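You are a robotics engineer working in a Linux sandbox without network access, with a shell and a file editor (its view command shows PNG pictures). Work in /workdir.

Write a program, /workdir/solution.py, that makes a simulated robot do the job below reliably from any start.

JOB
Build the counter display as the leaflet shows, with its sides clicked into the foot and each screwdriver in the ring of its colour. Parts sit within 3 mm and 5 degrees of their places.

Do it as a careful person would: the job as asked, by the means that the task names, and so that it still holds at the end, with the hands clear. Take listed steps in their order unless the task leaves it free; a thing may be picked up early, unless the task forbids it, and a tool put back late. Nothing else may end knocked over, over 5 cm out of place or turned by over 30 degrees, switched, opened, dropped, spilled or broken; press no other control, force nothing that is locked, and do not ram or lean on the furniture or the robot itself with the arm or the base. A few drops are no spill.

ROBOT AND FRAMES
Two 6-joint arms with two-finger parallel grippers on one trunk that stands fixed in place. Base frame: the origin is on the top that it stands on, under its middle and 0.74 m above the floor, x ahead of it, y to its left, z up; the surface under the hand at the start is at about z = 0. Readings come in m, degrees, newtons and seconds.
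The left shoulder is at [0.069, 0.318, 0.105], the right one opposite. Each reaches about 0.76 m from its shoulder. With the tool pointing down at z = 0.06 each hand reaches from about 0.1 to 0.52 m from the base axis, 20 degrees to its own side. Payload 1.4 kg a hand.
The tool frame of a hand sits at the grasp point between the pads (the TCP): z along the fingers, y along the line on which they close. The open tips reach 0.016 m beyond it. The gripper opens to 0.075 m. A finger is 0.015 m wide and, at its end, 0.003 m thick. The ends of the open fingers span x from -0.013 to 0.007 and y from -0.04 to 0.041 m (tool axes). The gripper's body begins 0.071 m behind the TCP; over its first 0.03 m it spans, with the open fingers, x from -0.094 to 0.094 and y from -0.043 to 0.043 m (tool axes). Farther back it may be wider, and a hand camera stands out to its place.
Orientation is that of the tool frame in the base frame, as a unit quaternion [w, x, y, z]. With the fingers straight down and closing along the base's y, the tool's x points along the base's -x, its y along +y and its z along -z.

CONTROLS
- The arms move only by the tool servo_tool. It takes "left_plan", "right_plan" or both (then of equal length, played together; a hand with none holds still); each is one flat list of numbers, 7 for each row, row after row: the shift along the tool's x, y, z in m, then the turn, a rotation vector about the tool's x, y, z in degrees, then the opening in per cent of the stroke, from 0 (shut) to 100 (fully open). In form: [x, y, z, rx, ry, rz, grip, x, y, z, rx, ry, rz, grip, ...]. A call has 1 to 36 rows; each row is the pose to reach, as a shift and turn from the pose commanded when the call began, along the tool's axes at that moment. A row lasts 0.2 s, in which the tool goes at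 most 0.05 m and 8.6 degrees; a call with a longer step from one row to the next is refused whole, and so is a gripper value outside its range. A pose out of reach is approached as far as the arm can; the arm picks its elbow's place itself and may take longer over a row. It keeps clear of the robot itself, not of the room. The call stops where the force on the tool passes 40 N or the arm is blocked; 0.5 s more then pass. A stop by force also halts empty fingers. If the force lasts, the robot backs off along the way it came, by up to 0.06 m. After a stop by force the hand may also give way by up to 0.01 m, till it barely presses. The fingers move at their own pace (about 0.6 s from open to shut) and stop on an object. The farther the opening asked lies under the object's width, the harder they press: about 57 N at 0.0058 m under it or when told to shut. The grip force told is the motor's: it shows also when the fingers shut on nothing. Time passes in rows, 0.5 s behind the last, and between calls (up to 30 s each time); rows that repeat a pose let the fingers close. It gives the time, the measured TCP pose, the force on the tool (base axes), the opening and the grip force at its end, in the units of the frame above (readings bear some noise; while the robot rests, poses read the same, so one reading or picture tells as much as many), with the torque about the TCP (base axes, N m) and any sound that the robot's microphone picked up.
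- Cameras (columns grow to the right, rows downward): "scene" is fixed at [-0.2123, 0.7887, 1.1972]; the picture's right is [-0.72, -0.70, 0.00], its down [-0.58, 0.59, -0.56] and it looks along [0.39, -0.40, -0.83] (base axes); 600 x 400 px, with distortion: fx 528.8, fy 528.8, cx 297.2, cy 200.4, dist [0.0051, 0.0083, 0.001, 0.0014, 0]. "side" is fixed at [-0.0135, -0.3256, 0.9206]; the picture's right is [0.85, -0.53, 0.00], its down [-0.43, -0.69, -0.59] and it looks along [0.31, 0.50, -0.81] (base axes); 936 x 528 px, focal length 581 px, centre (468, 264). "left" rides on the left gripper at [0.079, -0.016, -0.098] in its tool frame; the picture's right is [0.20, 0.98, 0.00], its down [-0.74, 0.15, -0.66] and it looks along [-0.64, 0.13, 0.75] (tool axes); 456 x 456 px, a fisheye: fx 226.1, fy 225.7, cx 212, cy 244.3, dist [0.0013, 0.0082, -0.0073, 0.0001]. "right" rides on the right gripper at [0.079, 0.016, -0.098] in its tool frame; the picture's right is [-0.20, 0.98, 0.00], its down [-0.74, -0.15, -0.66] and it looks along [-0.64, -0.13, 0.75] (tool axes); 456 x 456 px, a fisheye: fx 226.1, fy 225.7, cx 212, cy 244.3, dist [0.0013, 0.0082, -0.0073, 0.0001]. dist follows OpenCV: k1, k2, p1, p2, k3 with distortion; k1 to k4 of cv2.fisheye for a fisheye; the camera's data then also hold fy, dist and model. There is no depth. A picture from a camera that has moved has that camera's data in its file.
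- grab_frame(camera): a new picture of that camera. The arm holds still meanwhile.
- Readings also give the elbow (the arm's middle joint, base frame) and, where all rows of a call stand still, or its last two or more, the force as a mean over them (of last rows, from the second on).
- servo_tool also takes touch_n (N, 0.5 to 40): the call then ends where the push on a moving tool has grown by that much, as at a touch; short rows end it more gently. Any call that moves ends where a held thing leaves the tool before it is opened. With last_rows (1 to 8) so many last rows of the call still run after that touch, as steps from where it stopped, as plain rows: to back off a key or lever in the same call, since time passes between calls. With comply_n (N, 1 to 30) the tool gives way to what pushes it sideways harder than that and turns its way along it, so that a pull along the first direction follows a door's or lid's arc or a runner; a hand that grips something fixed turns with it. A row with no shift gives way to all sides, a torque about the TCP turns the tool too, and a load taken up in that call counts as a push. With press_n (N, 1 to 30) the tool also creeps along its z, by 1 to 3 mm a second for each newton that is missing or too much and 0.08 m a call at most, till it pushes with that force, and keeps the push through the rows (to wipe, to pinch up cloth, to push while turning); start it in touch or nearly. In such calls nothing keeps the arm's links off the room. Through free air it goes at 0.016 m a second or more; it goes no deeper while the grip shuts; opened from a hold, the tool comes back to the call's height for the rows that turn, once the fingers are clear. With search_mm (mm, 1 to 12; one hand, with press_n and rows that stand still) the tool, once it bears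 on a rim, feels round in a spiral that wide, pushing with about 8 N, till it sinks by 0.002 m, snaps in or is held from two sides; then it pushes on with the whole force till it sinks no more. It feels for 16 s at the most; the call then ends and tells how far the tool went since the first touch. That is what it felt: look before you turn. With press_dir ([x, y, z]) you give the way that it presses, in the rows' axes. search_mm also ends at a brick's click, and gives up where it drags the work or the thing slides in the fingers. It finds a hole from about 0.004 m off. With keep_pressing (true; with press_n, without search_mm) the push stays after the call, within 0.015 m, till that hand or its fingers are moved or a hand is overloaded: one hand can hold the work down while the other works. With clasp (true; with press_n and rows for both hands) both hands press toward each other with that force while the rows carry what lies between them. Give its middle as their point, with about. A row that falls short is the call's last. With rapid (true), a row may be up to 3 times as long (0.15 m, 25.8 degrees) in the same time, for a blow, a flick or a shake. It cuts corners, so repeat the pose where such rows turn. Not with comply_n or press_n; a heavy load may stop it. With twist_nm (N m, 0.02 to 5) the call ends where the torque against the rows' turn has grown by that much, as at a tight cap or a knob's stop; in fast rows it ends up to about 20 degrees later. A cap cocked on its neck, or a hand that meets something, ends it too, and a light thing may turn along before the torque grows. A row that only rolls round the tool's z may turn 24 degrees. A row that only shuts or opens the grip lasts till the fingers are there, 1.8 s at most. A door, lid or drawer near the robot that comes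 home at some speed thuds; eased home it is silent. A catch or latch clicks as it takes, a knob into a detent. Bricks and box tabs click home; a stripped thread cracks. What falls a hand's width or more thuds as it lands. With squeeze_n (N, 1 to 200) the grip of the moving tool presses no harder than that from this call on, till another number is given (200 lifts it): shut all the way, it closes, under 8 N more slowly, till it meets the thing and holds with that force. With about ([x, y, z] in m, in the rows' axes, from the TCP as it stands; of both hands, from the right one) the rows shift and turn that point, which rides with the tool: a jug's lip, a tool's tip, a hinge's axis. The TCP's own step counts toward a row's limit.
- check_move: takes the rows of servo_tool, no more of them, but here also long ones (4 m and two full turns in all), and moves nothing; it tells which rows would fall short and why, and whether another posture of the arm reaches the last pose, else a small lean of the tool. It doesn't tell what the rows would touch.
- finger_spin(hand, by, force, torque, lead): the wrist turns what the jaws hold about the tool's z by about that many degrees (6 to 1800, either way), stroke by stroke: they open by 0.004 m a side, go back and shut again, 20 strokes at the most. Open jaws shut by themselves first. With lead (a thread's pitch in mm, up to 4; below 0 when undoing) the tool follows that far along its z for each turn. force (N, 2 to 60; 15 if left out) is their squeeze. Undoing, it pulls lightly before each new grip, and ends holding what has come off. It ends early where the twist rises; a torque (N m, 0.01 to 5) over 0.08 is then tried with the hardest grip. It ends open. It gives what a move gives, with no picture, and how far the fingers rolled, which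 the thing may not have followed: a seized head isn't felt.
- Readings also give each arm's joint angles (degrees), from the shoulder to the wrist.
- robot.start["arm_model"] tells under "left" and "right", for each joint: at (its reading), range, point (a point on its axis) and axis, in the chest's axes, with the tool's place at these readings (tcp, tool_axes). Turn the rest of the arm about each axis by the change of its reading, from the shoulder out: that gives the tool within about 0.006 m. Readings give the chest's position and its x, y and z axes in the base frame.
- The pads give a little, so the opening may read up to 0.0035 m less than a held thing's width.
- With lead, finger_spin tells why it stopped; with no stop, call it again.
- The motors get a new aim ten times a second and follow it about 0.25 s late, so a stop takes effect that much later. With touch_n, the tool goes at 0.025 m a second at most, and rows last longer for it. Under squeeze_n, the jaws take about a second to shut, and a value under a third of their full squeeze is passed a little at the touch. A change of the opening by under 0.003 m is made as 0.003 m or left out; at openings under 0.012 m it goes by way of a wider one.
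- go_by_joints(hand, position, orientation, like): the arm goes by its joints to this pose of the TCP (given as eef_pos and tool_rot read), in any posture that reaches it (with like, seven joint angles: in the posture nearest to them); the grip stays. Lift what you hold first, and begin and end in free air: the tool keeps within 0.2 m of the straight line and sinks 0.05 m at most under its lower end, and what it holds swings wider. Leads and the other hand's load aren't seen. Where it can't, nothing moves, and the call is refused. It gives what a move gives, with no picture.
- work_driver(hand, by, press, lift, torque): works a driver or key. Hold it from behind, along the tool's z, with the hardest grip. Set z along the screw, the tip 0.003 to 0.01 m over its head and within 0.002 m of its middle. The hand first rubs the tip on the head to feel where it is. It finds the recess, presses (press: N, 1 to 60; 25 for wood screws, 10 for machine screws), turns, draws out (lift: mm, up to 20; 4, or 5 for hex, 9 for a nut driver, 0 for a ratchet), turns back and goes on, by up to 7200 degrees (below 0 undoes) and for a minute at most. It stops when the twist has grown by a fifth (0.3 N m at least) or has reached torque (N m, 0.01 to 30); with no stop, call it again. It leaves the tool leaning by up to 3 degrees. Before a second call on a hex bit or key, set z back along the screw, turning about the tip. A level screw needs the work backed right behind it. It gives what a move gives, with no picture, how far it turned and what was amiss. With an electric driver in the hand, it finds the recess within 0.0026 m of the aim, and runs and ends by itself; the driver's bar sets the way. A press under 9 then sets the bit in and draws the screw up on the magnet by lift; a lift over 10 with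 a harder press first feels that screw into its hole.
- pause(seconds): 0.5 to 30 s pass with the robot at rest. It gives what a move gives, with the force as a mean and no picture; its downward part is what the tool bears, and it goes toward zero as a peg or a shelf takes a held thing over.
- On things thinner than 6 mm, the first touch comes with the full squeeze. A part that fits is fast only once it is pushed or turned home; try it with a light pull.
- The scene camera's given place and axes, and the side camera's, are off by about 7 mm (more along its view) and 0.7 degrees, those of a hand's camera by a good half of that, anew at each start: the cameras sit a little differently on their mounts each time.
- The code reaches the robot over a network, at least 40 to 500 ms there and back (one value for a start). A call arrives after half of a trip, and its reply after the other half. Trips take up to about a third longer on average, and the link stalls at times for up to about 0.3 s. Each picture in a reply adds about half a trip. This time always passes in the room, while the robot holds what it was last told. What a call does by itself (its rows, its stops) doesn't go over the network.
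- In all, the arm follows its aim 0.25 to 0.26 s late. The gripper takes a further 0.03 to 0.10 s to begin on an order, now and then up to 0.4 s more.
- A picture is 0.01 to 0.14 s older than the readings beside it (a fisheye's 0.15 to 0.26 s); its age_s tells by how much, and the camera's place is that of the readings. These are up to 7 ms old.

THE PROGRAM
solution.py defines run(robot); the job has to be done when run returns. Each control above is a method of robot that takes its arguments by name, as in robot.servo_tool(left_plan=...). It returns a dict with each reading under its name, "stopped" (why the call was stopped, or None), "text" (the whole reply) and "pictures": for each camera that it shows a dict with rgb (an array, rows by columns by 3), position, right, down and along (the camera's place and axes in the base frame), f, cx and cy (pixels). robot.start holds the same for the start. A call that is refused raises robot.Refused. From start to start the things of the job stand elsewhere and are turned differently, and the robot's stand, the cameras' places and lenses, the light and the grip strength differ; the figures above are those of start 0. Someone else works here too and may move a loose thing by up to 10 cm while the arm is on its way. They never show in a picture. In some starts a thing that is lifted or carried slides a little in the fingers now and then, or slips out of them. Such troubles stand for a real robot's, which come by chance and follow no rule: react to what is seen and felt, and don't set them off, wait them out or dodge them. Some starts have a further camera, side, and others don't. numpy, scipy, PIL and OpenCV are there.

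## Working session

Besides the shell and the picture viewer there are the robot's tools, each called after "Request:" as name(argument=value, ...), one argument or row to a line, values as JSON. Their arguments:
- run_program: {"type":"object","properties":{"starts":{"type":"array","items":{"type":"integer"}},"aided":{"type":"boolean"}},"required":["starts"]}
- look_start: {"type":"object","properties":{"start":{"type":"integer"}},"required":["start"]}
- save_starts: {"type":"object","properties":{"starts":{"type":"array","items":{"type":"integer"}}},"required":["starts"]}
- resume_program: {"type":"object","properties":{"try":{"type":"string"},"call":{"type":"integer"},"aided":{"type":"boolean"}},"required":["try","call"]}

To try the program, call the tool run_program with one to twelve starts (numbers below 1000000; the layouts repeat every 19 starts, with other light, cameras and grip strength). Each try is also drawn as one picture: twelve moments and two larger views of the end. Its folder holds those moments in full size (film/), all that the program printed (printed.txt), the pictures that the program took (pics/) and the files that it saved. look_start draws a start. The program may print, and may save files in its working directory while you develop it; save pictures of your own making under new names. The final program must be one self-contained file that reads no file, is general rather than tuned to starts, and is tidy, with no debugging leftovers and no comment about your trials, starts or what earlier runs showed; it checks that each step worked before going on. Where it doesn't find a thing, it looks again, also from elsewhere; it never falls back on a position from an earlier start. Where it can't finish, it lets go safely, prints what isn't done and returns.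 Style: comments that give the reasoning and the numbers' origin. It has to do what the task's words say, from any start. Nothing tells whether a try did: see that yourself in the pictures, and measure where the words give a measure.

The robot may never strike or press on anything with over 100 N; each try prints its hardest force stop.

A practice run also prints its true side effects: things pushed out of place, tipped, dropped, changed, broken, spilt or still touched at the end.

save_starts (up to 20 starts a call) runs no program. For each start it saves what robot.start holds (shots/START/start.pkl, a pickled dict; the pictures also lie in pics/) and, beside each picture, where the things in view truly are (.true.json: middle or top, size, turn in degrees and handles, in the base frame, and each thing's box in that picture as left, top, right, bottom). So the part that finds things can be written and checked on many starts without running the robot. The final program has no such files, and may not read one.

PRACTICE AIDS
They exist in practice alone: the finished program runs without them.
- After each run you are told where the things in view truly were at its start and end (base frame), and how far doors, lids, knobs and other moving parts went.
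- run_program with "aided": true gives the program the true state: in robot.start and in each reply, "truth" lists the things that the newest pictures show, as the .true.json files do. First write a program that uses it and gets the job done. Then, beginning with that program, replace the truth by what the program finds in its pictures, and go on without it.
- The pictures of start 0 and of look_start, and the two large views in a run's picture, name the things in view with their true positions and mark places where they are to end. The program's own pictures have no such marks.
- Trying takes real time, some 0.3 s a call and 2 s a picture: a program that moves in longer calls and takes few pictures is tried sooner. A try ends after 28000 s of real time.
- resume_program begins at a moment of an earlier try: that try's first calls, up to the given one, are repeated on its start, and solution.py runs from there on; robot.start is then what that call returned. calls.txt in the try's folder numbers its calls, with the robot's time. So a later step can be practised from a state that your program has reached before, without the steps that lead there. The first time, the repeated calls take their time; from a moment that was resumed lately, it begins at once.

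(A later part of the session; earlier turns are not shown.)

Request:
run_program(
  starts=[150,151,152,153,154,155,157,158,159,160,161,162],
)

```text
start 150: the program ran to its end; ended at 1786 s after 731 calls; force stops 0; side effects: none; picture: runs/067_start150/film.png
truly, at the start (base frame, m): display foot middle [0.346, 0.087, 0.013], turned -88.0 degrees; display sign middle [0.333, -0.256, 0.06], turned -2.0 degrees; green stubby screwdriver middle [0.226, 0.275, 0.013], turned -5.0 degrees; orange stubby screwdriver middle [0.147, 0.386, 0.013], turned 39.0 degrees; two-hole rail middle [0.154, 0.098, 0.007], turned 98.0 degrees; red screwdriver middle [0.369, 0.331, 0.013], turned 92.0 degrees; blue screwdriver middle [0.39, 0.412, 0.013], turned 97.0 degrees; yellow screwdriver middle [0.365, 0.254, 0.013], turned 89.0 degrees; three-hole rail middle [0.462, 0.08, 0.007], turned -87.0 degrees; stepped display side middle [0.298, -0.114, 0.101], turned -92.0 degrees; stepped display side middle [0.296, -0.184, 0.101], turned -92.0 degrees; clear model cover middle [0.425, -0.47, 0.012], turned -90.0 degrees; yellow selector cam middle [0.265, -0.373, 0.029], turned -20.0 degrees; toothed ratchet wheel middle [0.275, -0.46, 0.025], turned -90.0 degrees; wide bronze bush middle [0.27, -0.55, 0.005], turned -90.0 degrees; display leaflet middle [0.61, 0.158, 0.133], turned -91.0 degrees
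truly, at the end (base frame, m): display foot middle [0.346, 0.087, 0.013], turned -88.0 degrees; display sign middle [0.396, 0.089, 0.216], turned 92.0 degrees; green stubby screwdriver middle [0.306, 0.125, 0.098], turned -110.0 degrees; orange stubby screwdriver middle [0.308, 0.048, 0.098], turned -165.0 degrees; two-hole rail middle [0.307, 0.086, 0.081], turned -88.0 degrees; red screwdriver middle [0.355, 0.16, 0.136], turned -152.0 degrees; blue screwdriver middle [0.357, 0.086, 0.136], turned -67.0 degrees; yellow screwdriver middle [0.359, 0.016, 0.136], turned -109.0 degrees; three-hole rail middle [0.357, 0.087, 0.129], turned -88.0 degrees; stepped display side middle [0.342, 0.196, 0.102], turned -88.0 degrees; stepped display side middle [0.349, -0.023, 0.102], turned -88.0 degrees; toothed ratchet wheel middle [0.275, -0.46, 0.025], turned -90.0 degrees; yellow selector cam middle [0.265, -0.373, 0.029], turned -20.0 degrees; wide bronze bush middle [0.27, -0.55, 0.005], turned -90.0 degrees; yellow bit holder carton middle [0.245, 0.61, 0.008], turned 5.0 degrees; clear model cover middle [0.425, -0.47, 0.012], turned -90.0 degrees
truly, parts that move: brown mailer right inner wall turns from 90 (shut) to 0 (open) degrees: -0 at the start, -0 to -0 on the way, -0 at the end; brown mailer right wall top turns from 90 (shut) to 0 (open) degrees: -0 at the start, -0 to -0 on the way, -0 at the end; brown mailer right front ear turns from 90 (shut) to 0 (open) degrees: -0 at the start, -0 to -0 on the way, -0 at the end; brown mailer right lid wing turns from 90 (shut) to 0 (open) degrees: 0 at the start, 0 to 0 on the way, 0 at the end
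[192] install: the yellow driver does not go in
[276] The display is built.

start 151: the program ran to its end; ended at 1588 s after 710 calls; force stops 0; side effects: none; picture: runs/067_start151/film.png
truly, at the start (base frame, m): display foot middle [0.345, -0.036, 0.013], turned 91.0 degrees; display sign middle [0.356, -0.389, 0.06], turned -1.0 degrees; green stubby screwdriver middle [0.137, 0.144, 0.013], turned -17.0 degrees; orange stubby screwdriver middle [0.154, 0.285, 0.013], turned 22.0 degrees; two-hole rail middle [0.144, -0.062, 0.007], turned 72.0 degrees; red screwdriver middle [0.374, 0.214, 0.013], turned 97.0 degrees; blue screwdriver middle [0.411, 0.297, 0.013], turned 106.0 degrees; yellow screwdriver middle [0.366, 0.147, 0.013], turned 93.0 degrees; three-hole rail middle [0.476, -0.019, 0.007], turned -84.0 degrees; stepped display side middle [0.318, -0.248, 0.101], turned -91.0 degrees; stepped display side middle [0.317, -0.318, 0.101], turned -91.0 degrees; slotted panel rest middle [0.357, -0.319, 0.013], turned -91.0 degrees; yellow selector cam middle [0.265, -0.473, 0.029], turned -20.0 degrees; green grease tin middle [0.395, 0.52, 0.008], turned -90.0 degrees; yellow bit holder carton middle [0.245, 0.51, 0.008], turned 5.0 degrees; clear model cover middle [0.425, -0.57, 0.012], turned -90.0 degrees
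truly, at the end (base frame, m): display foot middle [0.371, -0.046, 0.013], turned -100.0 degrees; display sign middle [0.42, -0.056, 0.216], turned 80.0 degrees; green stubby screwdriver middle [0.34, -0.001, 0.098], turned -132.0 degrees; orange stubby screwdriver middle [0.326, -0.076, 0.098], turned -133.0 degrees; two-hole rail middle [0.333, -0.039, 0.081], turned -100.0 degrees; red screwdriver middle [0.396, 0.023, 0.136], turned -161.0 degrees; blue screwdriver middle [0.381, -0.049, 0.136], turned -88.0 degrees; yellow screwdriver middle [0.368, -0.12, 0.136], turned -100.0 degrees; three-hole rail middle [0.382, -0.048, 0.129], turned -100.0 degrees; stepped display side middle [0.391, 0.062, 0.102], turned -101.0 degrees; stepped display side middle [0.351, -0.154, 0.102], turned -101.0 degrees; yellow selector cam middle [0.265, -0.473, 0.029], turned -20.0 degrees; yellow bit holder carton middle [0.245, 0.51, 0.008], turned 5.0 degrees; toothed ratchet wheel middle [0.275, -0.56, 0.025], turned -90.0 degrees; brown mailer right inner wall middle [0.25, 0.629, 0.002], turned to -0.0 degrees (shut 90.0, open 0.0); brown mailer right wall top middle [0.25, 0.66, 0.002], turned to -0.0 degrees (shut 90.0, open 0.0)
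truly, parts that move: brown mailer right inner wall turns from 90 (shut) to 0 (open) degrees: -0 at the start, -0 to -0 on the way, -0 at the end; brown mailer right wall top turns from 90 (shut) to 0 (open) degrees: -0 at the start, -0 to -0 on the way, -0 at the end; brown mailer right front ear turns from 90 (shut) to 0 (open) degrees: -0 at the start, -0 to -0 on the way, -0 at the end; brown mailer right outer wall turns from 90 (shut) to 0 (open) degrees: -0 at the start, -0 to -0 on the way, -0 at the end
[48] set_foot: the left arm was stopped: a pose is out of its reach
[224] The display is built.

start 152: the program ran to its end; ended at 1390 s after 599 calls; force stops 0; side effects: none; picture: runs/067_start152/film.png
truly, at the start (base frame, m): display foot middle [0.331, 0.159, 0.013], turned -79.0 degrees; display sign middle [0.37, -0.194, 0.06], turned 11.0 degrees; green stubby screwdriver middle [0.22, 0.363, 0.013], turned -1.0 degrees; orange stubby screwdriver middle [0.157, 0.452, 0.013], turned 7.0 degrees; two-hole rail middle [0.151, 0.21, 0.007], turned 96.0 degrees; red screwdriver middle [0.366, 0.425, 0.013], turned 92.0 degrees; blue screwdriver middle [0.466, 0.491, 0.013], turned 89.0 degrees; yellow screwdriver middle [0.4, 0.356, 0.013], turned 95.0 degrees; three-hole rail middle [0.489, 0.133, 0.007], turned -88.0 degrees; stepped display side middle [0.304, -0.064, 0.101], turned -79.0 degrees; stepped display side middle [0.318, -0.133, 0.101], turned -79.0 degrees; yellow bit holder carton middle [0.245, 0.71, 0.008], turned 5.0 degrees; clear model cover middle [0.425, -0.37, 0.012], turned -90.0 degrees; yellow selector cam middle [0.265, -0.273, 0.029], turned -20.0 degrees; toothed ratchet wheel middle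 [0.275, -0.36, 0.025], turned -90.0 degrees; slotted panel rest middle [0.357, -0.125, 0.013], turned -79.0 degrees
truly, at the end (base frame, m): display foot middle [0.331, 0.159, 0.013], turned -79.0 degrees; display sign middle [0.381, 0.168, 0.216], turned 101.0 degrees; green stubby screwdriver middle [0.287, 0.188, 0.098], turned -81.0 degrees; orange stubby screwdriver middle [0.301, 0.114, 0.098], turned -111.0 degrees; two-hole rail middle [0.294, 0.151, 0.081], turned -79.0 degrees; red screwdriver middle [0.328, 0.233, 0.136], turned -58.0 degrees; blue screwdriver middle [0.342, 0.162, 0.136], turned -137.0 degrees; yellow screwdriver middle [0.357, 0.091, 0.136], turned -76.0 degrees; three-hole rail middle [0.343, 0.162, 0.129], turned -79.0 degrees; stepped display side middle [0.31, 0.267, 0.102], turned -78.0 degrees; stepped display side middle [0.353, 0.051, 0.102], turned -79.0 degrees; wide bronze bush middle [0.27, -0.45, 0.005], turned -90.0 degrees; toothed ratchet wheel middle [0.275, -0.36, 0.025], turned -90.0 degrees; ratchet model base middle [0.325, -0.62, 0.037], turned -90.0 degrees; yellow selector cam middle [0.265, -0.273, 0.029], turned -20.0 degrees; yellow bit holder carton middle [0.245, 0.71, 0.008], turned 5.0 degrees
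truly, parts that move: brown mailer right inner wall turns from 90 (shut) to 0 (open) degrees: -0 at the start, -0 to -0 on the way, -0 at the end; brown mailer right wall top turns from 90 (shut) to 0 (open) degrees: -0 at the start, -0 to -0 on the way, -0 at the end
[65] install: the left arm was stopped: stopped in row 6 (left hand): the held thing left the tool; the commanded pose is now the measured one
[214] The display is built.

start 153: the program ran to its end; ended at 1147 s after 581 calls; force stops 0; side effects: none; picture: runs/067_start153/film.png
truly, at the start (base frame, m): display foot middle [0.326, 0.371, 0.013], turned -96.0 degrees; display sign middle [0.284, 0.012, 0.06], turned -7.0 degrees; green stubby screwdriver middle [0.209, 0.505, 0.013], turned 6.0 degrees; orange stubby screwdriver middle [0.229, 0.685, 0.013], turned 0.0 degrees; two-hole rail middle [0.132, 0.547, 0.007], turned 87.0 degrees; red screwdriver middle [0.369, 0.609, 0.013], turned 92.0 degrees; blue screwdriver middle [0.395, 0.694, 0.013], turned 90.0 degrees; yellow screwdriver middle [0.378, 0.544, 0.013], turned 91.0 degrees; three-hole rail middle [0.458, 0.354, 0.007], turned 91.0 degrees; stepped display side middle [0.261, 0.156, 0.101], turned -97.0 degrees; stepped display side middle [0.253, 0.086, 0.101], turned -97.0 degrees; clear model cover middle [0.425, -0.17, 0.012], turned -90.0 degrees; wide bronze bush middle [0.27, -0.25, 0.005], turned -90.0 degrees; ratchet model base middle [0.325, -0.42, 0.037], turned -90.0 degrees; toothed ratchet wheel middle [0.275, -0.16, 0.025], turned -90.0 degrees; display leaflet middle [0.612, 0.378, 0.133], turned -90.0 degrees
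truly, at the end (base frame, m): display foot middle [0.359, 0.388, 0.013], turned -79.0 degrees; display sign middle [0.284, 0.012, 0.06], turned 173.0 degrees; green stubby screwdriver middle [0.209, 0.505, 0.013], turned 6.0 degrees; orange stubby screwdriver middle [0.229, 0.685, 0.013], turned 0.0 degrees; two-hole rail middle [0.322, 0.38, 0.081], turned -79.0 degrees; red screwdriver middle [0.369, 0.609, 0.013], turned 92.0 degrees; blue screwdriver middle [0.395, 0.694, 0.013], turned 90.0 degrees; yellow screwdriver middle [0.378, 0.544, 0.013], turned 91.0 degrees; three-hole rail middle [0.371, 0.39, 0.129], turned -79.0 degrees; stepped display side middle [0.337, 0.496, 0.102], turned -79.0 degrees; stepped display side middle [0.381, 0.28, 0.102], turned -78.0 degrees; ratchet model base middle [0.325, -0.42, 0.037], turned -90.0 degrees; green model pawl middle [0.317, -0.623, 0.011], turned -82.0 degrees; wide bronze bush middle [0.27, -0.25, 0.005], turned -90.0 degrees; red model pawl middle [0.323, -0.733, 0.011], turned -98.0 degrees; toothed ratchet wheel middle [0.275, -0.16, 0.025], turned -90.0 degrees
[90] install: the right arm was held up 16 mm from its aim
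[102] install: the foot has been moved
[110] install: no way to hand the sign over
[110] install: no way to hand the sign over
[110] install: no way to hand the sign over
[110] install: no way to hand the sign over
[110] install: no way to hand the sign over
[110] install: no way to hand the sign over
[144] put_down: the sign does not go in
[174] put_down: the sign does not go in
[186] Not done: sign, yellow driver, blue driver, red driver, orange driver, green driver

start 154: the program ran to its end; ended at 1587 s after 659 calls; force stops 0; side effects: none; picture: runs/067_start154/film.png
truly, at the start (base frame, m): display foot middle [0.279, 0.293, 0.013], turned 5.0 degrees; display sign middle [0.341, 0.0, 0.06], turned 4.0 degrees; green stubby screwdriver middle [0.232, 0.556, 0.013], turned -17.0 degrees; orange stubby screwdriver middle [0.23, 0.689, 0.013], turned -7.0 degrees; two-hole rail middle [0.133, 0.521, 0.007], turned 80.0 degrees; red screwdriver middle [0.395, 0.625, 0.013], turned 86.0 degrees; blue screwdriver middle [0.368, 0.684, 0.013], turned 91.0 degrees; yellow screwdriver middle [0.38, 0.56, 0.013], turned 91.0 degrees; three-hole rail middle [0.463, 0.376, 0.007], turned -92.0 degrees; stepped display side middle [0.292, 0.138, 0.101], turned -86.0 degrees; stepped display side middle [0.296, 0.068, 0.101], turned -86.0 degrees; clear model cover middle [0.425, -0.17, 0.012], turned -90.0 degrees; wide bronze bush middle [0.27, -0.25, 0.005], turned -90.0 degrees; ratchet model base middle [0.325, -0.42, 0.037], turned -90.0 degrees; toothed ratchet wheel middle [0.275, -0.16, 0.025], turned -90.0 degrees; display leaflet middle [0.609, 0.362, 0.133], turned -89.0 degrees
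truly, at the end (base frame, m): display foot middle [0.327, 0.325, 0.013], turned -85.0 degrees; display sign middle [0.377, 0.328, 0.216], turned -85.0 degrees; green stubby screwdriver middle [0.287, 0.36, 0.098], turned -115.0 degrees; orange stubby screwdriver middle [0.292, 0.284, 0.098], turned -57.0 degrees; two-hole rail middle [0.289, 0.322, 0.081], turned -85.0 degrees; red screwdriver middle [0.332, 0.398, 0.136], turned 147.0 degrees; blue screwdriver middle [0.338, 0.327, 0.136], turned -138.0 degrees; yellow screwdriver middle [0.343, 0.255, 0.136], turned -144.0 degrees; three-hole rail middle [0.338, 0.327, 0.129], turned -85.0 degrees; stepped display side middle [0.317, 0.435, 0.102], turned -85.0 degrees; stepped display side middle [0.336, 0.216, 0.102], turned -85.0 degrees; ratchet model base middle [0.325, -0.42, 0.037], turned -90.0 degrees; green model pawl middle [0.317, -0.623, 0.011], turned -82.0 degrees; wide bronze bush middle [0.27, -0.25, 0.005], turned -90.0 degrees; red model pawl middle [0.323, -0.733, 0.011], turned -98.0 degrees; toothed ratchet wheel middle [0.275, -0.16, 0.025], turned -90.0 degrees
truly, parts that move: brown mailer right inner wall turns from 90 (shut) to 0 (open) degrees: -0 at the start, -0 to -0 on the way, -0 at the end
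[106] install: the sign sits 2.0 mm off its place
[151] install: out of the left arm's reach
[157] install: the left arm was stopped: stopped in row 12 (left hand): the held thing left the tool; the commanded pose is now the measured one
[217] The display is built.

start 155: the program ran to its end; ended at 1114 s after 502 calls; force stops 0; side effects: none; picture: runs/067_start155/film.png
truly, at the start (base frame, m): display foot middle [0.351, 0.159, 0.013], turned -95.0 degrees; display sign middle [0.288, -0.156, 0.06], turned 1.0 degrees; green stubby screwdriver middle [0.223, 0.362, 0.013], turned -3.0 degrees; orange stubby screwdriver middle [0.197, 0.488, 0.013], turned 36.0 degrees; two-hole rail middle [0.162, 0.228, 0.007], turned 88.0 degrees; red screwdriver middle [0.365, 0.433, 0.013], turned 90.0 degrees; blue screwdriver middle [0.44, 0.514, 0.013], turned 87.0 degrees; yellow screwdriver middle [0.388, 0.38, 0.013], turned 87.0 degrees; three-hole rail middle [0.465, 0.165, 0.007], turned -90.0 degrees; stepped display side middle [0.247, -0.016, 0.101], turned -89.0 degrees; stepped display side middle [0.248, -0.086, 0.101], turned -89.0 degrees; clear model cover middle [0.425, -0.37, 0.012], turned -90.0 degrees; yellow selector cam middle [0.265, -0.273, 0.029], turned -20.0 degrees; toothed ratchet wheel middle [0.275, -0.36, 0.025], turned -90.0 degrees; yellow bit holder carton middle [0.245, 0.71, 0.008], turned 5.0 degrees; wide bronze bush middle [0.27, -0.45, 0.005], turned -90.0 degrees
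truly, at the end (base frame, m): display foot middle [0.35, 0.159, 0.013], turned -95.0 degrees; display sign middle [0.401, 0.155, 0.216], turned 85.0 degrees; green stubby screwdriver middle [0.315, 0.199, 0.098], turned -91.0 degrees; orange stubby screwdriver middle [0.31, 0.125, 0.098], turned -116.0 degrees; two-hole rail middle [0.312, 0.162, 0.081], turned -95.0 degrees; red screwdriver middle [0.368, 0.231, 0.136], turned -159.0 degrees; blue screwdriver middle [0.363, 0.159, 0.136], turned -65.0 degrees; yellow screwdriver middle [0.357, 0.087, 0.136], turned -37.0 degrees; three-hole rail middle [0.362, 0.158, 0.129], turned -95.0 degrees; stepped display side middle [0.36, 0.269, 0.102], turned -95.0 degrees; stepped display side middle [0.341, 0.049, 0.102], turned -95.0 degrees; wide bronze bush middle [0.27, -0.45, 0.005], turned -90.0 degrees; toothed ratchet wheel middle [0.275, -0.36, 0.025], turned -90.0 degrees; ratchet model base middle [0.325, -0.62, 0.037], turned -90.0 degrees; yellow bit holder carton middle [0.245, 0.71, 0.008], turned 5.0 degrees; yellow selector cam middle [0.265, -0.273, 0.029], turned -20.0 degrees
truly, parts that move: brown mailer right inner wall turns from 90 (shut) to 0 (open) degrees: -0 at the start, -0 to -0 on the way, -0 at the end; brown mailer right wall top turns from 90 (shut) to 0 (open) degrees: -0 at the start, -0 to -0 on the way, -0 at the end
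[140] install: out of the left arm's reach
[177] The display is built.

start 157: the program ran to its end; ended at 1257 s after 474 calls; force stops 0; side effects: none; picture: runs/067_start157/film.png
truly, at the start (base frame, m): display foot middle [0.338, 0.181, 0.013], turned -93.0 degrees; display sign middle [0.354, -0.192, 0.06], turned -5.0 degrees; green stubby screwdriver middle [0.208, 0.299, 0.013], turned 0.0 degrees; orange stubby screwdriver middle [0.15, 0.445, 0.013], turned 16.0 degrees; two-hole rail middle [0.098, 0.157, 0.007], turned 171.0 degrees; red screwdriver middle [0.384, 0.421, 0.013], turned 94.0 degrees; blue screwdriver middle [0.464, 0.501, 0.013], turned 97.0 degrees; yellow screwdriver middle [0.394, 0.354, 0.013], turned 90.0 degrees; three-hole rail middle [0.458, 0.153, 0.007], turned -95.0 degrees; stepped display side middle [0.327, -0.048, 0.101], turned -95.0 degrees; stepped display side middle [0.32, -0.118, 0.101], turned -95.0 degrees; clear model cover middle [0.425, -0.37, 0.012], turned -90.0 degrees; yellow selector cam middle [0.265, -0.273, 0.029], turned -20.0 degrees; toothed ratchet wheel middle [0.275, -0.36, 0.025], turned -90.0 degrees; slotted panel rest middle [0.36, -0.122, 0.013], turned -95.0 degrees; wide bronze bush middle [0.27, -0.45, 0.005], turned -90.0 degrees
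truly, at the end (base frame, m): display foot middle [0.338, 0.181, 0.013], turned -93.0 degrees; display sign middle [0.388, 0.179, 0.216], turned 87.0 degrees; green stubby screwdriver middle [0.301, 0.221, 0.098], turned -71.0 degrees; orange stubby screwdriver middle [0.298, 0.146, 0.098], turned -95.0 degrees; two-hole rail middle [0.3, 0.183, 0.081], turned -93.0 degrees; red screwdriver middle [0.352, 0.253, 0.136], turned -153.0 degrees; blue screwdriver middle [0.349, 0.181, 0.136], turned -62.0 degrees; yellow screwdriver middle [0.346, 0.11, 0.136], turned -80.0 degrees; three-hole rail middle [0.35, 0.181, 0.129], turned -93.0 degrees; stepped display side middle [0.343, 0.291, 0.102], turned -93.0 degrees; stepped display side middle [0.333, 0.072, 0.102], turned -93.0 degrees; wide bronze bush middle [0.27, -0.45, 0.005], turned -90.0 degrees; toothed ratchet wheel middle [0.275, -0.36, 0.025], turned -90.0 degrees; ratchet model base middle [0.325, -0.62, 0.037], turned -90.0 degrees; yellow selector cam middle [0.265, -0.273, 0.029], turned -20.0 degrees; yellow bit holder carton middle [0.245, 0.71, 0.008], turned 5.0 degrees
truly, parts that move: brown mailer right inner wall turns from 90 (shut) to 0 (open) degrees: -0 at the start, -0 to -0 on the way, -0 at the end
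[63] install: the left arm was stopped: stopped in row 6 (left hand): the held thing left the tool; the commanded pose is now the measured one
[68] install: the left arm was stopped: a pose is out of its reach
[166] The display is built.

start 158: the program ran to its end; ended at 1296 s after 585 calls; force stops 0; side effects: none; picture: runs/067_start158/film.png
truly, at the start (base frame, m): display foot middle [0.359, 0.34, 0.013], turned -89.0 degrees; display sign middle [0.338, 0.008, 0.06], turned -12.0 degrees; green stubby screwdriver middle [0.127, 0.471, 0.013], turned -30.0 degrees; orange stubby screwdriver middle [0.134, 0.679, 0.013], turned 31.0 degrees; two-hole rail middle [0.232, 0.379, 0.007], turned 91.0 degrees; red screwdriver middle [0.413, 0.619, 0.013], turned 84.0 degrees; blue screwdriver middle [0.417, 0.708, 0.013], turned 101.0 degrees; yellow screwdriver middle [0.38, 0.532, 0.013], turned 84.0 degrees; three-hole rail middle [0.468, 0.344, 0.007], turned -90.0 degrees; stepped display side middle [0.329, 0.153, 0.101], turned -102.0 degrees; stepped display side middle [0.314, 0.085, 0.101], turned -102.0 degrees; clear model cover middle [0.425, -0.17, 0.012], turned -90.0 degrees; wide bronze bush middle [0.27, -0.25, 0.005], turned -90.0 degrees; ratchet model base middle [0.325, -0.42, 0.037], turned -90.0 degrees; toothed ratchet wheel middle [0.275, -0.16, 0.025], turned -90.0 degrees; display leaflet middle [0.624, 0.365, 0.133], turned -90.0 degrees
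truly, at the end (base frame, m): display foot middle [0.359, 0.341, 0.013], turned -89.0 degrees; display sign middle [0.409, 0.339, 0.216], turned -89.0 degrees; green stubby screwdriver middle [0.32, 0.378, 0.098], turned -112.0 degrees; orange stubby screwdriver middle [0.322, 0.301, 0.098], turned -122.0 degrees; two-hole rail middle [0.32, 0.34, 0.081], turned -89.0 degrees; red screwdriver middle [0.369, 0.413, 0.136], turned -109.0 degrees; blue screwdriver middle [0.37, 0.342, 0.136], turned -116.0 degrees; yellow screwdriver middle [0.37, 0.27, 0.136], turned -39.0 degrees; three-hole rail middle [0.37, 0.341, 0.129], turned -89.0 degrees; stepped display side middle [0.358, 0.451, 0.102], turned -89.0 degrees; stepped display side middle [0.36, 0.231, 0.102], turned -89.0 degrees; ratchet model base middle [0.325, -0.42, 0.037], turned -90.0 degrees; green model pawl middle [0.317, -0.623, 0.011], turned -82.0 degrees; wide bronze bush middle [0.27, -0.25, 0.005], turned -90.0 degrees; red model pawl middle [0.323, -0.733, 0.011], turned -98.0 degrees; toothed ratchet wheel middle [0.275, -0.16, 0.025], turned -90.0 degrees
truly, parts that move: brown mailer right inner wall turns from 90 (shut) to 0 (open) degrees: -0 at the start, -0 to -0 on the way, -0 at the end
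[220] The display is built.

start 159: the program ran to its end; ended at 1108 s after 464 calls; force stops 0; side effects: none; picture: runs/067_start159/film.png
truly, at the start (base frame, m): display foot middle [0.313, -0.057, 0.013], turned -85.0 degrees; display sign middle [0.329, -0.392, 0.06], turned 3.0 degrees; green stubby screwdriver middle [0.199, 0.163, 0.013], turned -29.0 degrees; orange stubby screwdriver middle [0.208, 0.284, 0.013], turned -14.0 degrees; two-hole rail middle [0.12, -0.043, 0.007], turned -93.0 degrees; red screwdriver middle [0.371, 0.212, 0.013], turned 92.0 degrees; blue screwdriver middle [0.486, 0.292, 0.013], turned 98.0 degrees; yellow screwdriver middle [0.371, 0.161, 0.013], turned 89.0 degrees; three-hole rail middle [0.457, -0.016, 0.007], turned -85.0 degrees; stepped display side middle [0.283, -0.255, 0.101], turned -87.0 degrees; stepped display side middle [0.286, -0.324, 0.101], turned -87.0 degrees; slotted panel rest middle [0.326, -0.322, 0.013], turned -87.0 degrees; yellow selector cam middle [0.265, -0.473, 0.029], turned -20.0 degrees; green grease tin middle [0.395, 0.52, 0.008], turned -90.0 degrees; yellow bit holder carton middle [0.245, 0.51, 0.008], turned 5.0 degrees; clear model cover middle [0.425, -0.57, 0.012], turned -90.0 degrees
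truly, at the end (base frame, m): display foot middle [0.313, -0.057, 0.013], turned -85.0 degrees; display sign middle [0.363, -0.053, 0.216], turned 95.0 degrees; green stubby screwdriver middle [0.271, -0.022, 0.098], turned -115.0 degrees; orange stubby screwdriver middle [0.277, -0.099, 0.098], turned -126.0 degrees; two-hole rail middle [0.275, -0.06, 0.081], turned -85.0 degrees; red screwdriver middle [0.318, 0.016, 0.136], turned -76.0 degrees; blue screwdriver middle [0.324, -0.056, 0.136], turned -88.0 degrees; yellow screwdriver middle [0.33, -0.129, 0.136], turned -78.0 degrees; three-hole rail middle [0.324, -0.057, 0.129], turned -85.0 degrees; stepped display side middle [0.304, 0.052, 0.102], turned -86.0 degrees; stepped display side middle [0.322, -0.167, 0.102], turned -85.0 degrees; yellow selector cam middle [0.265, -0.473, 0.029], turned -20.0 degrees; toothed ratchet wheel middle [0.275, -0.56, 0.025], turned -90.0 degrees; yellow bit holder carton middle [0.245, 0.51, 0.008], turned 5.0 degrees; brown mailer right inner wall middle [0.25, 0.629, 0.002], turned to -0.0 degrees (shut 90.0, open 0.0); slotted panel rest middle [0.326, -0.322, 0.013], turned -87.0 degrees
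truly, parts that move: brown mailer right inner wall turns from 90 (shut) to 0 (open) degrees: -0 at the start, -0 to -0 on the way, -0 at the end; brown mailer right wall top turns from 90 (shut) to 0 (open) degrees: -0 at the start, -0 to -0 on the way, -0 at the end; brown mailer right front ear turns from 90 (shut) to 0 (open) degrees: -0 at the start, -0 to -0 on the way, -0 at the end; brown mailer right outer wall turns from 90 (shut) to 0 (open) degrees: -0 at the start, -0 to -0 on the way, -0 at the end
[168] The display is built.

start 160: the program ran to its end; ended at 1240 s after 567 calls; force stops 0; side effects: none; picture: runs/067_start160/film.png
truly, at the start (base frame, m): display foot middle [0.324, 0.364, 0.013], turned -83.0 degrees; display sign middle [0.317, 0.031, 0.06], turned 9.0 degrees; green stubby screwdriver middle [0.227, 0.57, 0.013], turned -10.0 degrees; orange stubby screwdriver middle [0.234, 0.697, 0.013], turned 5.0 degrees; two-hole rail middle [0.092, 0.485, 0.007], turned -66.0 degrees; red screwdriver middle [0.387, 0.621, 0.013], turned 98.0 degrees; blue screwdriver middle [0.373, 0.704, 0.013], turned 93.0 degrees; yellow screwdriver middle [0.386, 0.554, 0.013], turned 95.0 degrees; three-hole rail middle [0.46, 0.356, 0.007], turned -84.0 degrees; stepped display side middle [0.256, 0.163, 0.101], turned -81.0 degrees; stepped display side middle [0.266, 0.094, 0.101], turned -81.0 degrees; clear model cover middle [0.425, -0.17, 0.012], turned -90.0 degrees; wide bronze bush middle [0.27, -0.25, 0.005], turned -90.0 degrees; ratchet model base middle [0.325, -0.42, 0.037], turned -90.0 degrees; display leaflet middle [0.611, 0.328, 0.133], turned -92.0 degrees; toothed ratchet wheel middle [0.275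, -0.16, 0.025], turned -90.0 degrees
truly, at the end (base frame, m): display foot middle [0.324, 0.364, 0.013], turned -83.0 degrees; display sign middle [0.374, 0.371, 0.216], turned 97.0 degrees; green stubby screwdriver middle [0.281, 0.396, 0.098], turned -102.0 degrees; orange stubby screwdriver middle [0.291, 0.323, 0.098], turned -126.0 degrees; two-hole rail middle [0.286, 0.359, 0.081], turned -83.0 degrees; red screwdriver middle [0.326, 0.437, 0.136], turned -112.0 degrees; blue screwdriver middle [0.335, 0.367, 0.136], turned -120.0 degrees; yellow screwdriver middle [0.343, 0.295, 0.136], turned -40.0 degrees; three-hole rail middle [0.335, 0.366, 0.129], turned -83.0 degrees; stepped display side middle [0.31, 0.473, 0.102], turned -83.0 degrees; stepped display side middle [0.337, 0.255, 0.102], turned -83.0 degrees; ratchet model base middle [0.325, -0.42, 0.037], turned -90.0 degrees; green model pawl middle [0.317, -0.623, 0.011], turned -82.0 degrees; wide bronze bush middle [0.27, -0.25, 0.005], turned -90.0 degrees; red model pawl middle [0.323, -0.733, 0.011], turned -98.0 degrees; toothed ratchet wheel middle [0.275, -0.16, 0.025], turned -90.0 degrees
truly, parts that move: brown mailer right inner wall turns from 90 (shut) to 0 (open) degrees: -0 at the start, -0 to -0 on the way, -0 at the end; brown mailer right wall top turns from 90 (shut) to 0 (open) degrees: -0 at the start, -0 to -0 on the way, -0 at the end
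[92] install: the sign jams
[200] The display is built.

start 161: the program ran to its end; ended at 1435 s after 546 calls; force stops 0; side effects: none; picture: runs/067_start161/film.png
truly, at the start (base frame, m): display foot middle [0.309, -0.05, 0.013], turned -82.0 degrees; display sign middle [0.335, -0.399, 0.06], turned 3.0 degrees; green stubby screwdriver middle [0.236, 0.167, 0.013], turned -5.0 degrees; orange stubby screwdriver middle [0.157, 0.2, 0.013], turned 30.0 degrees; two-hole rail middle [0.131, -0.006, 0.007], turned -73.0 degrees; red screwdriver middle [0.396, 0.214, 0.013], turned 85.0 degrees; blue screwdriver middle [0.391, 0.29, 0.013], turned 98.0 degrees; yellow screwdriver middle [0.401, 0.143, 0.013], turned 90.0 degrees; three-hole rail middle [0.452, -0.04, 0.007], turned -89.0 degrees; stepped display side middle [0.288, -0.261, 0.101], turned -87.0 degrees; stepped display side middle [0.292, -0.331, 0.101], turned -87.0 degrees; slotted panel rest middle [0.332, -0.329, 0.013], turned -87.0 degrees; yellow selector cam middle [0.265, -0.473, 0.029], turned -20.0 degrees; green grease tin middle [0.395, 0.52, 0.008], turned -90.0 degrees; yellow bit holder carton middle [0.245, 0.51, 0.008], turned 5.0 degrees; clear model cover middle [0.425, -0.57, 0.012], turned -90.0 degrees
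truly, at the end (base frame, m): display foot middle [0.309, -0.05, 0.013], turned -82.0 degrees; display sign middle [0.359, -0.042, 0.216], turned 98.0 degrees; green stubby screwdriver middle [0.266, -0.016, 0.098], turned -114.0 degrees; orange stubby screwdriver middle [0.276, -0.093, 0.098], turned -115.0 degrees; two-hole rail middle [0.272, -0.054, 0.081], turned -82.0 degrees; red screwdriver middle [0.31, 0.024, 0.136], turned -156.0 degrees; blue screwdriver middle [0.32, -0.047, 0.136], turned -153.0 degrees; yellow screwdriver middle [0.329, -0.118, 0.136], turned -142.0 degrees; three-hole rail middle [0.321, -0.048, 0.129], turned -82.0 degrees; stepped display side middle [0.295, 0.059, 0.102], turned -83.0 degrees; stepped display side middle [0.324, -0.159, 0.102], turned -82.0 degrees; yellow selector cam middle [0.265, -0.473, 0.029], turned -20.0 degrees; toothed ratchet wheel middle [0.275, -0.56, 0.025], turned -90.0 degrees; yellow bit holder carton middle [0.245, 0.51, 0.008], turned 5.0 degrees; brown mailer right inner wall middle [0.25, 0.629, 0.002], turned to -0.0 degrees (shut 90.0, open 0.0); brown mailer right wall top middle [0.25, 0.66, 0.002], turned to -0.0 degrees (shut 90.0, open 0.0)
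truly, parts that move: brown mailer right inner wall turns from 90 (shut) to 0 (open) degrees: -0 at the start, -0 to -0 on the way, -0 at the end; brown mailer right wall top turns from 90 (shut) to 0 (open) degrees: -0 at the start, -0 to -0 on the way, -0 at the end; brown mailer right front ear turns from 90 (shut) to 0 (open) degrees: -0 at the start, -0 to -0 on the way, -0 at the end; brown mailer right outer wall turns from 90 (shut) to 0 (open) degrees: -0 at the start, -0 to -0 on the way, -0 at the end
[199] The display is built.

start 162: the program ran to its end; ended at 1223 s after 542 calls; force stops 0; side effects: none; picture: runs/067_start162/film.png
truly, at the start (base frame, m): display foot middle [0.295, 0.165, 0.013], turned -90.0 degrees; display sign middle [0.323, -0.206, 0.06], turned 0.0 degrees; green stubby screwdriver middle [0.178, 0.378, 0.013], turned -4.0 degrees; orange stubby screwdriver middle [0.181, 0.497, 0.013], turned -3.0 degrees; two-hole rail middle [0.159, 0.177, 0.007], turned -96.0 degrees; red screwdriver middle [0.321, 0.411, 0.013], turned 95.0 degrees; blue screwdriver middle [0.42, 0.497, 0.013], turned 80.0 degrees; yellow screwdriver middle [0.325, 0.355, 0.013], turned 91.0 degrees; three-hole rail middle [0.401, 0.129, 0.007], turned 88.0 degrees; stepped display side middle [0.283, -0.066, 0.101], turned -90.0 degrees; stepped display side middle [0.283, -0.136, 0.101], turned -90.0 degrees; yellow bit holder carton middle [0.195, 0.71, 0.008], turned 5.0 degrees; clear model cover middle [0.375, -0.37, 0.012], turned -90.0 degrees; green grease tin middle [0.345, 0.72, 0.008], turned -90.0 degrees; slotted panel rest middle [0.323, -0.136, 0.013], turned -90.0 degrees; yellow selector cam middle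 [0.215, -0.273, 0.029], turned -20.0 degrees
truly, at the end (base frame, m): display foot middle [0.295, 0.165, 0.013], turned -90.0 degrees; display sign middle [0.345, 0.165, 0.216], turned 90.0 degrees; green stubby screwdriver middle [0.257, 0.203, 0.098], turned -81.0 degrees; orange stubby screwdriver middle [0.256, 0.128, 0.098], turned -162.0 degrees; two-hole rail middle [0.257, 0.165, 0.081], turned -90.0 degrees; red screwdriver middle [0.306, 0.238, 0.136], turned -141.0 degrees; blue screwdriver middle [0.307, 0.166, 0.136], turned -67.0 degrees; yellow screwdriver middle [0.307, 0.094, 0.136], turned -79.0 degrees; three-hole rail middle [0.307, 0.165, 0.129], turned -90.0 degrees; stepped display side middle [0.295, 0.275, 0.102], turned -90.0 degrees; stepped display side middle [0.295, 0.055, 0.102], turned -90.0 degrees; wide bronze bush middle [0.22, -0.45, 0.005], turned -90.0 degrees; toothed ratchet wheel middle [0.225, -0.36, 0.025], turned -90.0 degrees; ratchet model base middle [0.275, -0.62, 0.037], turned -90.0 degrees; yellow bit holder carton middle [0.195, 0.71, 0.008], turned 5.0 degrees; clear model cover middle [0.375, -0.37, 0.012], turned -90.0 degrees
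truly, parts that move: brown mailer right inner wall turns from 90 (shut) to 0 (open) degrees: -0 at the start, -0 to -0 on the way, -0 at the end
[203] The display is built.
```

```bash
cd /workdir
for r in 066_start141 067_start158; do echo == $r; awk '/INSTALL sign/,/INSTALL yellow/' runs/$r/log.txt | cut -c1-210 | tail -32; grep -h "REVIEWED" runs/$r/log.txt; done; grep -H "REVIEWED\|DONE sign" runs/067*/log.txt | cut -c6-120
```

```text
== 066_start141
     bear () [-1.2 -0.  38.8 -1.  -0.  38.5] rot [-0.1  0.2  0.1] F [-1.2 -0.4 -2. ]
  look 94 right c264 t636 [ 0.5 -0.1  0.3  0.1  0.   0. ] sign:0.33/69 leaflet:0.59/12 first:1.00/26 second:0.98/44 three:0.95/13
  look 95 left c265 t636 [ 0.  0.  0.  0. -0. -0.] leaflet:0.40/22 foot:0.82/16 sign:1.00/126 first:0.91/84 second:0.88/85 three:0.92/295
     in hand w 0.0043 [ 1.3 -0.8 -2.9 -0.1  0.2  0.2]
     seen [ 0.   1.  42.  -0.1  1.  41.9] rot [-0.   0.1 -0. ]
     bear (0,) [ 0.6 -0.4 31.   0.5 -0.4 30.3] rot [-0.2  0.2 -0. ] F [ 0.5 -0.3 -0.1]
  look 96 right c271 t646 [ 0.4 -0.2  0.7  0.2  0.1  0. ] sign:0.33/64 leaflet:0.58/15 first:0.90/26 second:1.00/49 three:0.79/19
  look 97 left c272 t646 [-0.  0.  0.  0.  0. -0.] leaflet:0.40/20 foot:0.82/16 sign:0.99/125 first:0.90/79 second:0.84/80 three:0.92/295
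     in hand w 0.0043 [ 1.6 -0.9 -3.2 -0.1  0.1  0.1]
     seen [-0.1  0.4 31.   0.2  0.4 30.2] rot [-0.2  0.4  0.1]
     bear (np.float64(0.0),) [ 0.3 -0.3 17.5  0.7 -0.3 17.4] rot [-0.   0.1  0.1] F [0.  0.6 0.4]
     bear (1.2,) [ 0.1 -2.2 -0.9 -0.2 -2.2 -0.9] rot [-0.   0.2 -0.1] F [1.1 1.3 1.8]
  look 98 right c275 t653 [-0.3  0.1 -0.2 -0.1 -0.1 -0.1] sign:0.42/51 leaflet:0.75/22 first:0.69/23 second:0.92/63 three:0.77/30
  look 99 left c276 t653 [ 0.   0.2  0.   0.   0.  -0. ] leaflet:0.13/13 foot:0.85/16 sign:0.97/135 first:0.86/64 second:0.87/66 three:0.91/298
     in hand w 0.0043 [ 1.5 -1.1 -2.4 -0.3  0.1 -0.5]
     seen [ 1.2 -1.9 -0.5  0.8 -1.9 -0.7] rot [-0.1  0.8 -0.1]
     bear (1.2,) [-0.3 -0.5  1.6 -0.1 -0.5  2.1] rot [0.1 0.  0. ] F [-0.4 -0.2  1.3]
  look 100 right c281 t662 [-0.6  0.4 -0.6 -0.1 -0.1 -0.1] leaflet:0.59/23 sign:0.48/56 first:0.82/23 second:0.90/67 three:0.98/22
  look 101 left c282 t662 [ 0.  0. -0. -0.  0. -0.] leaflet:0.16/13 foot:0.85/16 sign:0.98/135 first:0.85/64 second:0.82/67 three:0.92/298
     in hand w 0.0043 [ 1.7 -0.7 -1.9 -0.2  0.3 -0.5]
     seen [ 1.2 -1.3  0.8  0.2 -1.2  1.9] rot [ 0.3  0.  -0.3]
     bear (1.2,) [-0.6 -0.4 -0.5 -0.1 -0.4  0.5] rot [ 0.2 -0.3  0.1] F [0.5 0.8 0.2]
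  look 102 right c288 t674 [-0.3 -0.   0.  -0.  -0.  -0. ] sign:0.41/54 leaflet:0.52/23 first:0.74/22 second:0.85/65 three:0.82/25
  look 103 left c289 t674 [ 0. -0.  0. -0. -0. -0.] leaflet:0.10/13 foot:0.90/16 sign:0.99/136 first:0.87/64 second:0.83/66 three:0.92/296
     in hand w 0.0043 [ 1.6 -0.9 -1.8 -0.2  0.3 -0.6]
     seen [ 0.5 -0.3 -0.6  0.5 -0.3  0.5] rot [ 0.3 -0.2 -0. ]
checkpoint sign_in call 289 time 673.6
  look 104 left c293 t682 [-0.   0.1 -0.  -0.  -0.   0. ] leaflet:0.20/17 foot:0.81/16 sign:0.99/151 first:0.88/64 second:0.81/66 three:0.91/295
     confirm [ 0.3 -0.2 -0.4  0.3 -0.2 -0.4] rot [0.  0.3 0. ]
 DONE sign [-0.  -0.2  0.  -0.  -0.2  0. ] rot [-0. -0.  0.]
checkpoint sign call 293 time 682.0
INSTALL yellow driver t 682.0 call 293
 REVIEWED sign [ 0.9 -1.  -0.3 -0.5 -1.  -0.1] []
== 067_start158
  look 119 right c290 t669 [ 1.   0.4  0.8 -0.   0.2  0.1] leaflet:0.00/27 sign:0.67/69 first:0.96/26 second:0.90/49 three:0.87/59
  look 120 left c291 t669 [-0.1  0.   0.  -0.   0.  -0. ] red:0.38/10 foot:1.00/11 leaflet:0.60/13 sign:0.99/119 first:0.96/93 second:0.96/65 three:0.93/226
     in hand w 0.0044 [-0.7 -0.4  1.2  0.2  0.3 -0. ]
     seen [-2.4  0.8 41.4 -4.5  0.8 42.1] rot [0.2 0.  0.6]
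     bear (0,) [-0.   1.  33.  -0.6  1.  35.2] rot [ 0.6 -0.4  0.1] F [0.2 1.  1.2]
     bear () [ 0.3 -0.2 38.4  0.8 -0.2 37.5] rot [-0.2  0.2 -0.1] F [-1.2 -1.1 -1.1]
  look 121 right c297 t678 [ 0.2 -0.7  0.2 -0.   0.   0.1] leaflet:0.00/29 sign:0.33/63 first:0.79/26 second:0.85/51 three:0.88/59
  look 122 left c298 t678 [ 0.  0.  0. -0. -0. -0.] red:0.35/10 foot:1.00/12 leaflet:0.59/12 sign:0.99/119 first:0.92/90 second:0.96/65 three:0.91/226
     in hand w 0.0044 [-0.5 -0.5  1.2  0.3  0.3 -0. ]
     seen [-0.   0.7 37.9  0.2  0.7 37. ] rot [-0.2  0.2 -0.1]
     bear (0,) [ 1.7  0.8 31.1  1.2  0.8 33.3] rot [ 0.6 -0.4  0.1] F [0.3 0.9 0.2]
  look 123 right c304 t686 [ 0.7 -0.6  0.6  0.   0.   0. ] leaflet:0.00/30 sign:0.31/57 first:0.76/25 second:0.89/53 three:0.76/65
  look 124 left c305 t686 [-0. -0.  0. -0. -0. -0.] red:0.39/10 foot:1.00/12 leaflet:0.62/11 sign:0.98/117 first:0.95/89 second:0.95/62 three:0.91/227
     in hand w 0.0044 [-0.6 -0.4  0.8  0.2  0.4 -0.1]
     seen [ 0.8  1.4 31.3 -0.   1.3 33.1] rot [ 0.5 -0.4  0.2]
     bear (4,) [-1.1 -3.7  7.7 -1.4 -3.9 -1.9] rot [-2.5  2.1  0. ] F [-4.  -2.9  0.7]
  look 125 right c308 t694 [-0.4  1.4  0.4 -0.1  0.3 -0.4] leaflet:0.49/34 sign:0.45/49 first:0.77/25 second:0.88/72 three:0.76/55
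  look 126 left c309 t694 [-0.  0. -0.  0. -0. -0.] red:0.38/10 foot:1.00/12 leaflet:0.66/7 sign:0.92/111 first:0.88/74 second:0.94/49 three:0.92/227
     in hand w 0.0044 [-0.5 -0.6  1.4  0.7  0.5  0.1]
     seen [-0.4 -3.9  9.1  1.2 -4.1 -0.5] rot [-2.5  1.9 -0.5]
     bear (np.float64(0.0),) [ 0.8 -2.1  9.3  2.5 -2.2  5.6] rot [-0.9  1.3 -0.5] F [-0.4  0.6 -0.5]
     bear (1.2,) [ 0.1 -0.8  0.3  1.1 -0.8  0.1] rot [-0.1  0.4 -0.3] F [-0.6  0.1 -0.2]
  look 127 right c312 t701 [ 0.2  0.  -0.   0.  -0.1  0.1] leaflet:0.46/34 sign:0.49/45 first:0.82/25 second:0.90/70 three:0.93/37
  look 128 left c313 t701 [-0.  0. -0.  0.  0. -0.] foot:1.00/12 sign:0.95/107 first:0.86/74 second:0.97/47 three:0.91/227 red:0.60/10
     in hand w 0.0044 [-0.2 -0.6  1.4  0.7  0.5  0. ]
     seen [ 0.3 -0.8 -0.   1.2 -0.8 -0.6] rot [-0.1  0.4 -0.3]
checkpoint sign_in call 313 time 700.7
  look 129 left c316 t706 [-0.   0.1 -0.1  0.   0.   0. ] foot:1.00/12 sign:0.99/119 first:0.84/74 second:0.96/47 three:0.91/227 red:0.49/10
     confirm [ 0.3 -1.3 -0.1  0.4 -1.3 -0.5] rot [-0.1 -0.1 -0. ]
 DONE sign [-0.  -1.3  0.  -0.  -1.3  0. ] rot [-0.  0.  0.]
checkpoint sign call 316 time 705.5
INSTALL yellow driver t 705.5 call 316
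 REVIEWED sign [ 0.2 -1.5 -0.4  0.  -1.5 -0.6] []
067_start150/log.txt: DONE sign [-0.   0.7  0.  -0.   0.7  0. ] rot [-0.  0.  0.]
067_start150/log.txt: REVIEWED sign [-0.2  1.1 -0.6 -0.5  1.1  0.1] []
067_start151/log.txt: DONE sign [ 0.  -0.6  0.   0.  -0.6  0. ] rot [ 0. -0.  0.]
067_start151/log.txt: REVIEWED sign [-0.2 -0.6 -0.4 -0.4 -0.6 -0.1] []
067_start152/log.txt: DONE sign [-0.  -0.7 -0.  -0.  -0.7 -0. ] rot [-0.  0.  0.]
067_start152/log.txt: REVIEWED sign [ 0.1 -0.5  0.1 -0.2 -0.5 -0.2] []
067_start154/log.txt: DONE sign [-0.  -0.9  0.  -0.  -0.9  0. ] rot [-0. -0. -0.]
067_start154/log.txt: REVIEWED sign [-0.  -0.4 -0.1  0.1 -0.4 -0.1] []
067_start155/log.txt: DONE sign [ 0.  -0.3  0.   0.  -0.3  0. ] rot [-0. -0. -0.]
067_start155/log.txt: REVIEWED sign [ 0.1 -0.4 -0.4  0.1 -0.4 -0.3] []
067_start157/log.txt: DONE sign [-0. -0.  0. -0. -0.  0.] rot [-0.  0. -0.]
067_start157/log.txt: REVIEWED sign [ 0.2  0.3 -0.  -0.3  0.3  0. ] []
067_start158/log.txt: DONE sign [-0.  -1.3  0.  -0.  -1.3  0. ] rot [-0.  0.  0.]
067_start158/log.txt: REVIEWED sign [ 0.2 -1.5 -0.4  0.  -1.5 -0.6] []
067_start159/log.txt: DONE sign [-0.  -0.6 -0.  -0.  -0.6 -0. ] rot [ 0. -0. -0.]
067_start159/log.txt: REVIEWED sign [-0.3 -0.2 -0.1 -0.4 -0.2 -0.1] []
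067_start160/log.txt: DONE sign [0.  0.1 0.  0.  0.1 0. ] rot [-0. -0.  0.]
067_start160/log.txt: REVIEWED sign [ 0.2  0.7 -0.3  0.   0.7 -0.4] []
067_start161/log.txt: DONE sign [-0.   0.6  0.  -0.   0.6  0. ] rot [ 0.  0. -0.]
067_start161/log.txt: REVIEWED sign [ 0.1  0.9 -0.1  0.   0.9 -0.3] []
067_start162/log.txt: DONE sign [ 0.  -0.3  0.   0.  -0.3  0. ] rot [ 0. -0. -0.]
067_start162/log.txt: REVIEWED sign [-0.   0.  -0.4 -0.1  0.  -0.4] ['blue']
```

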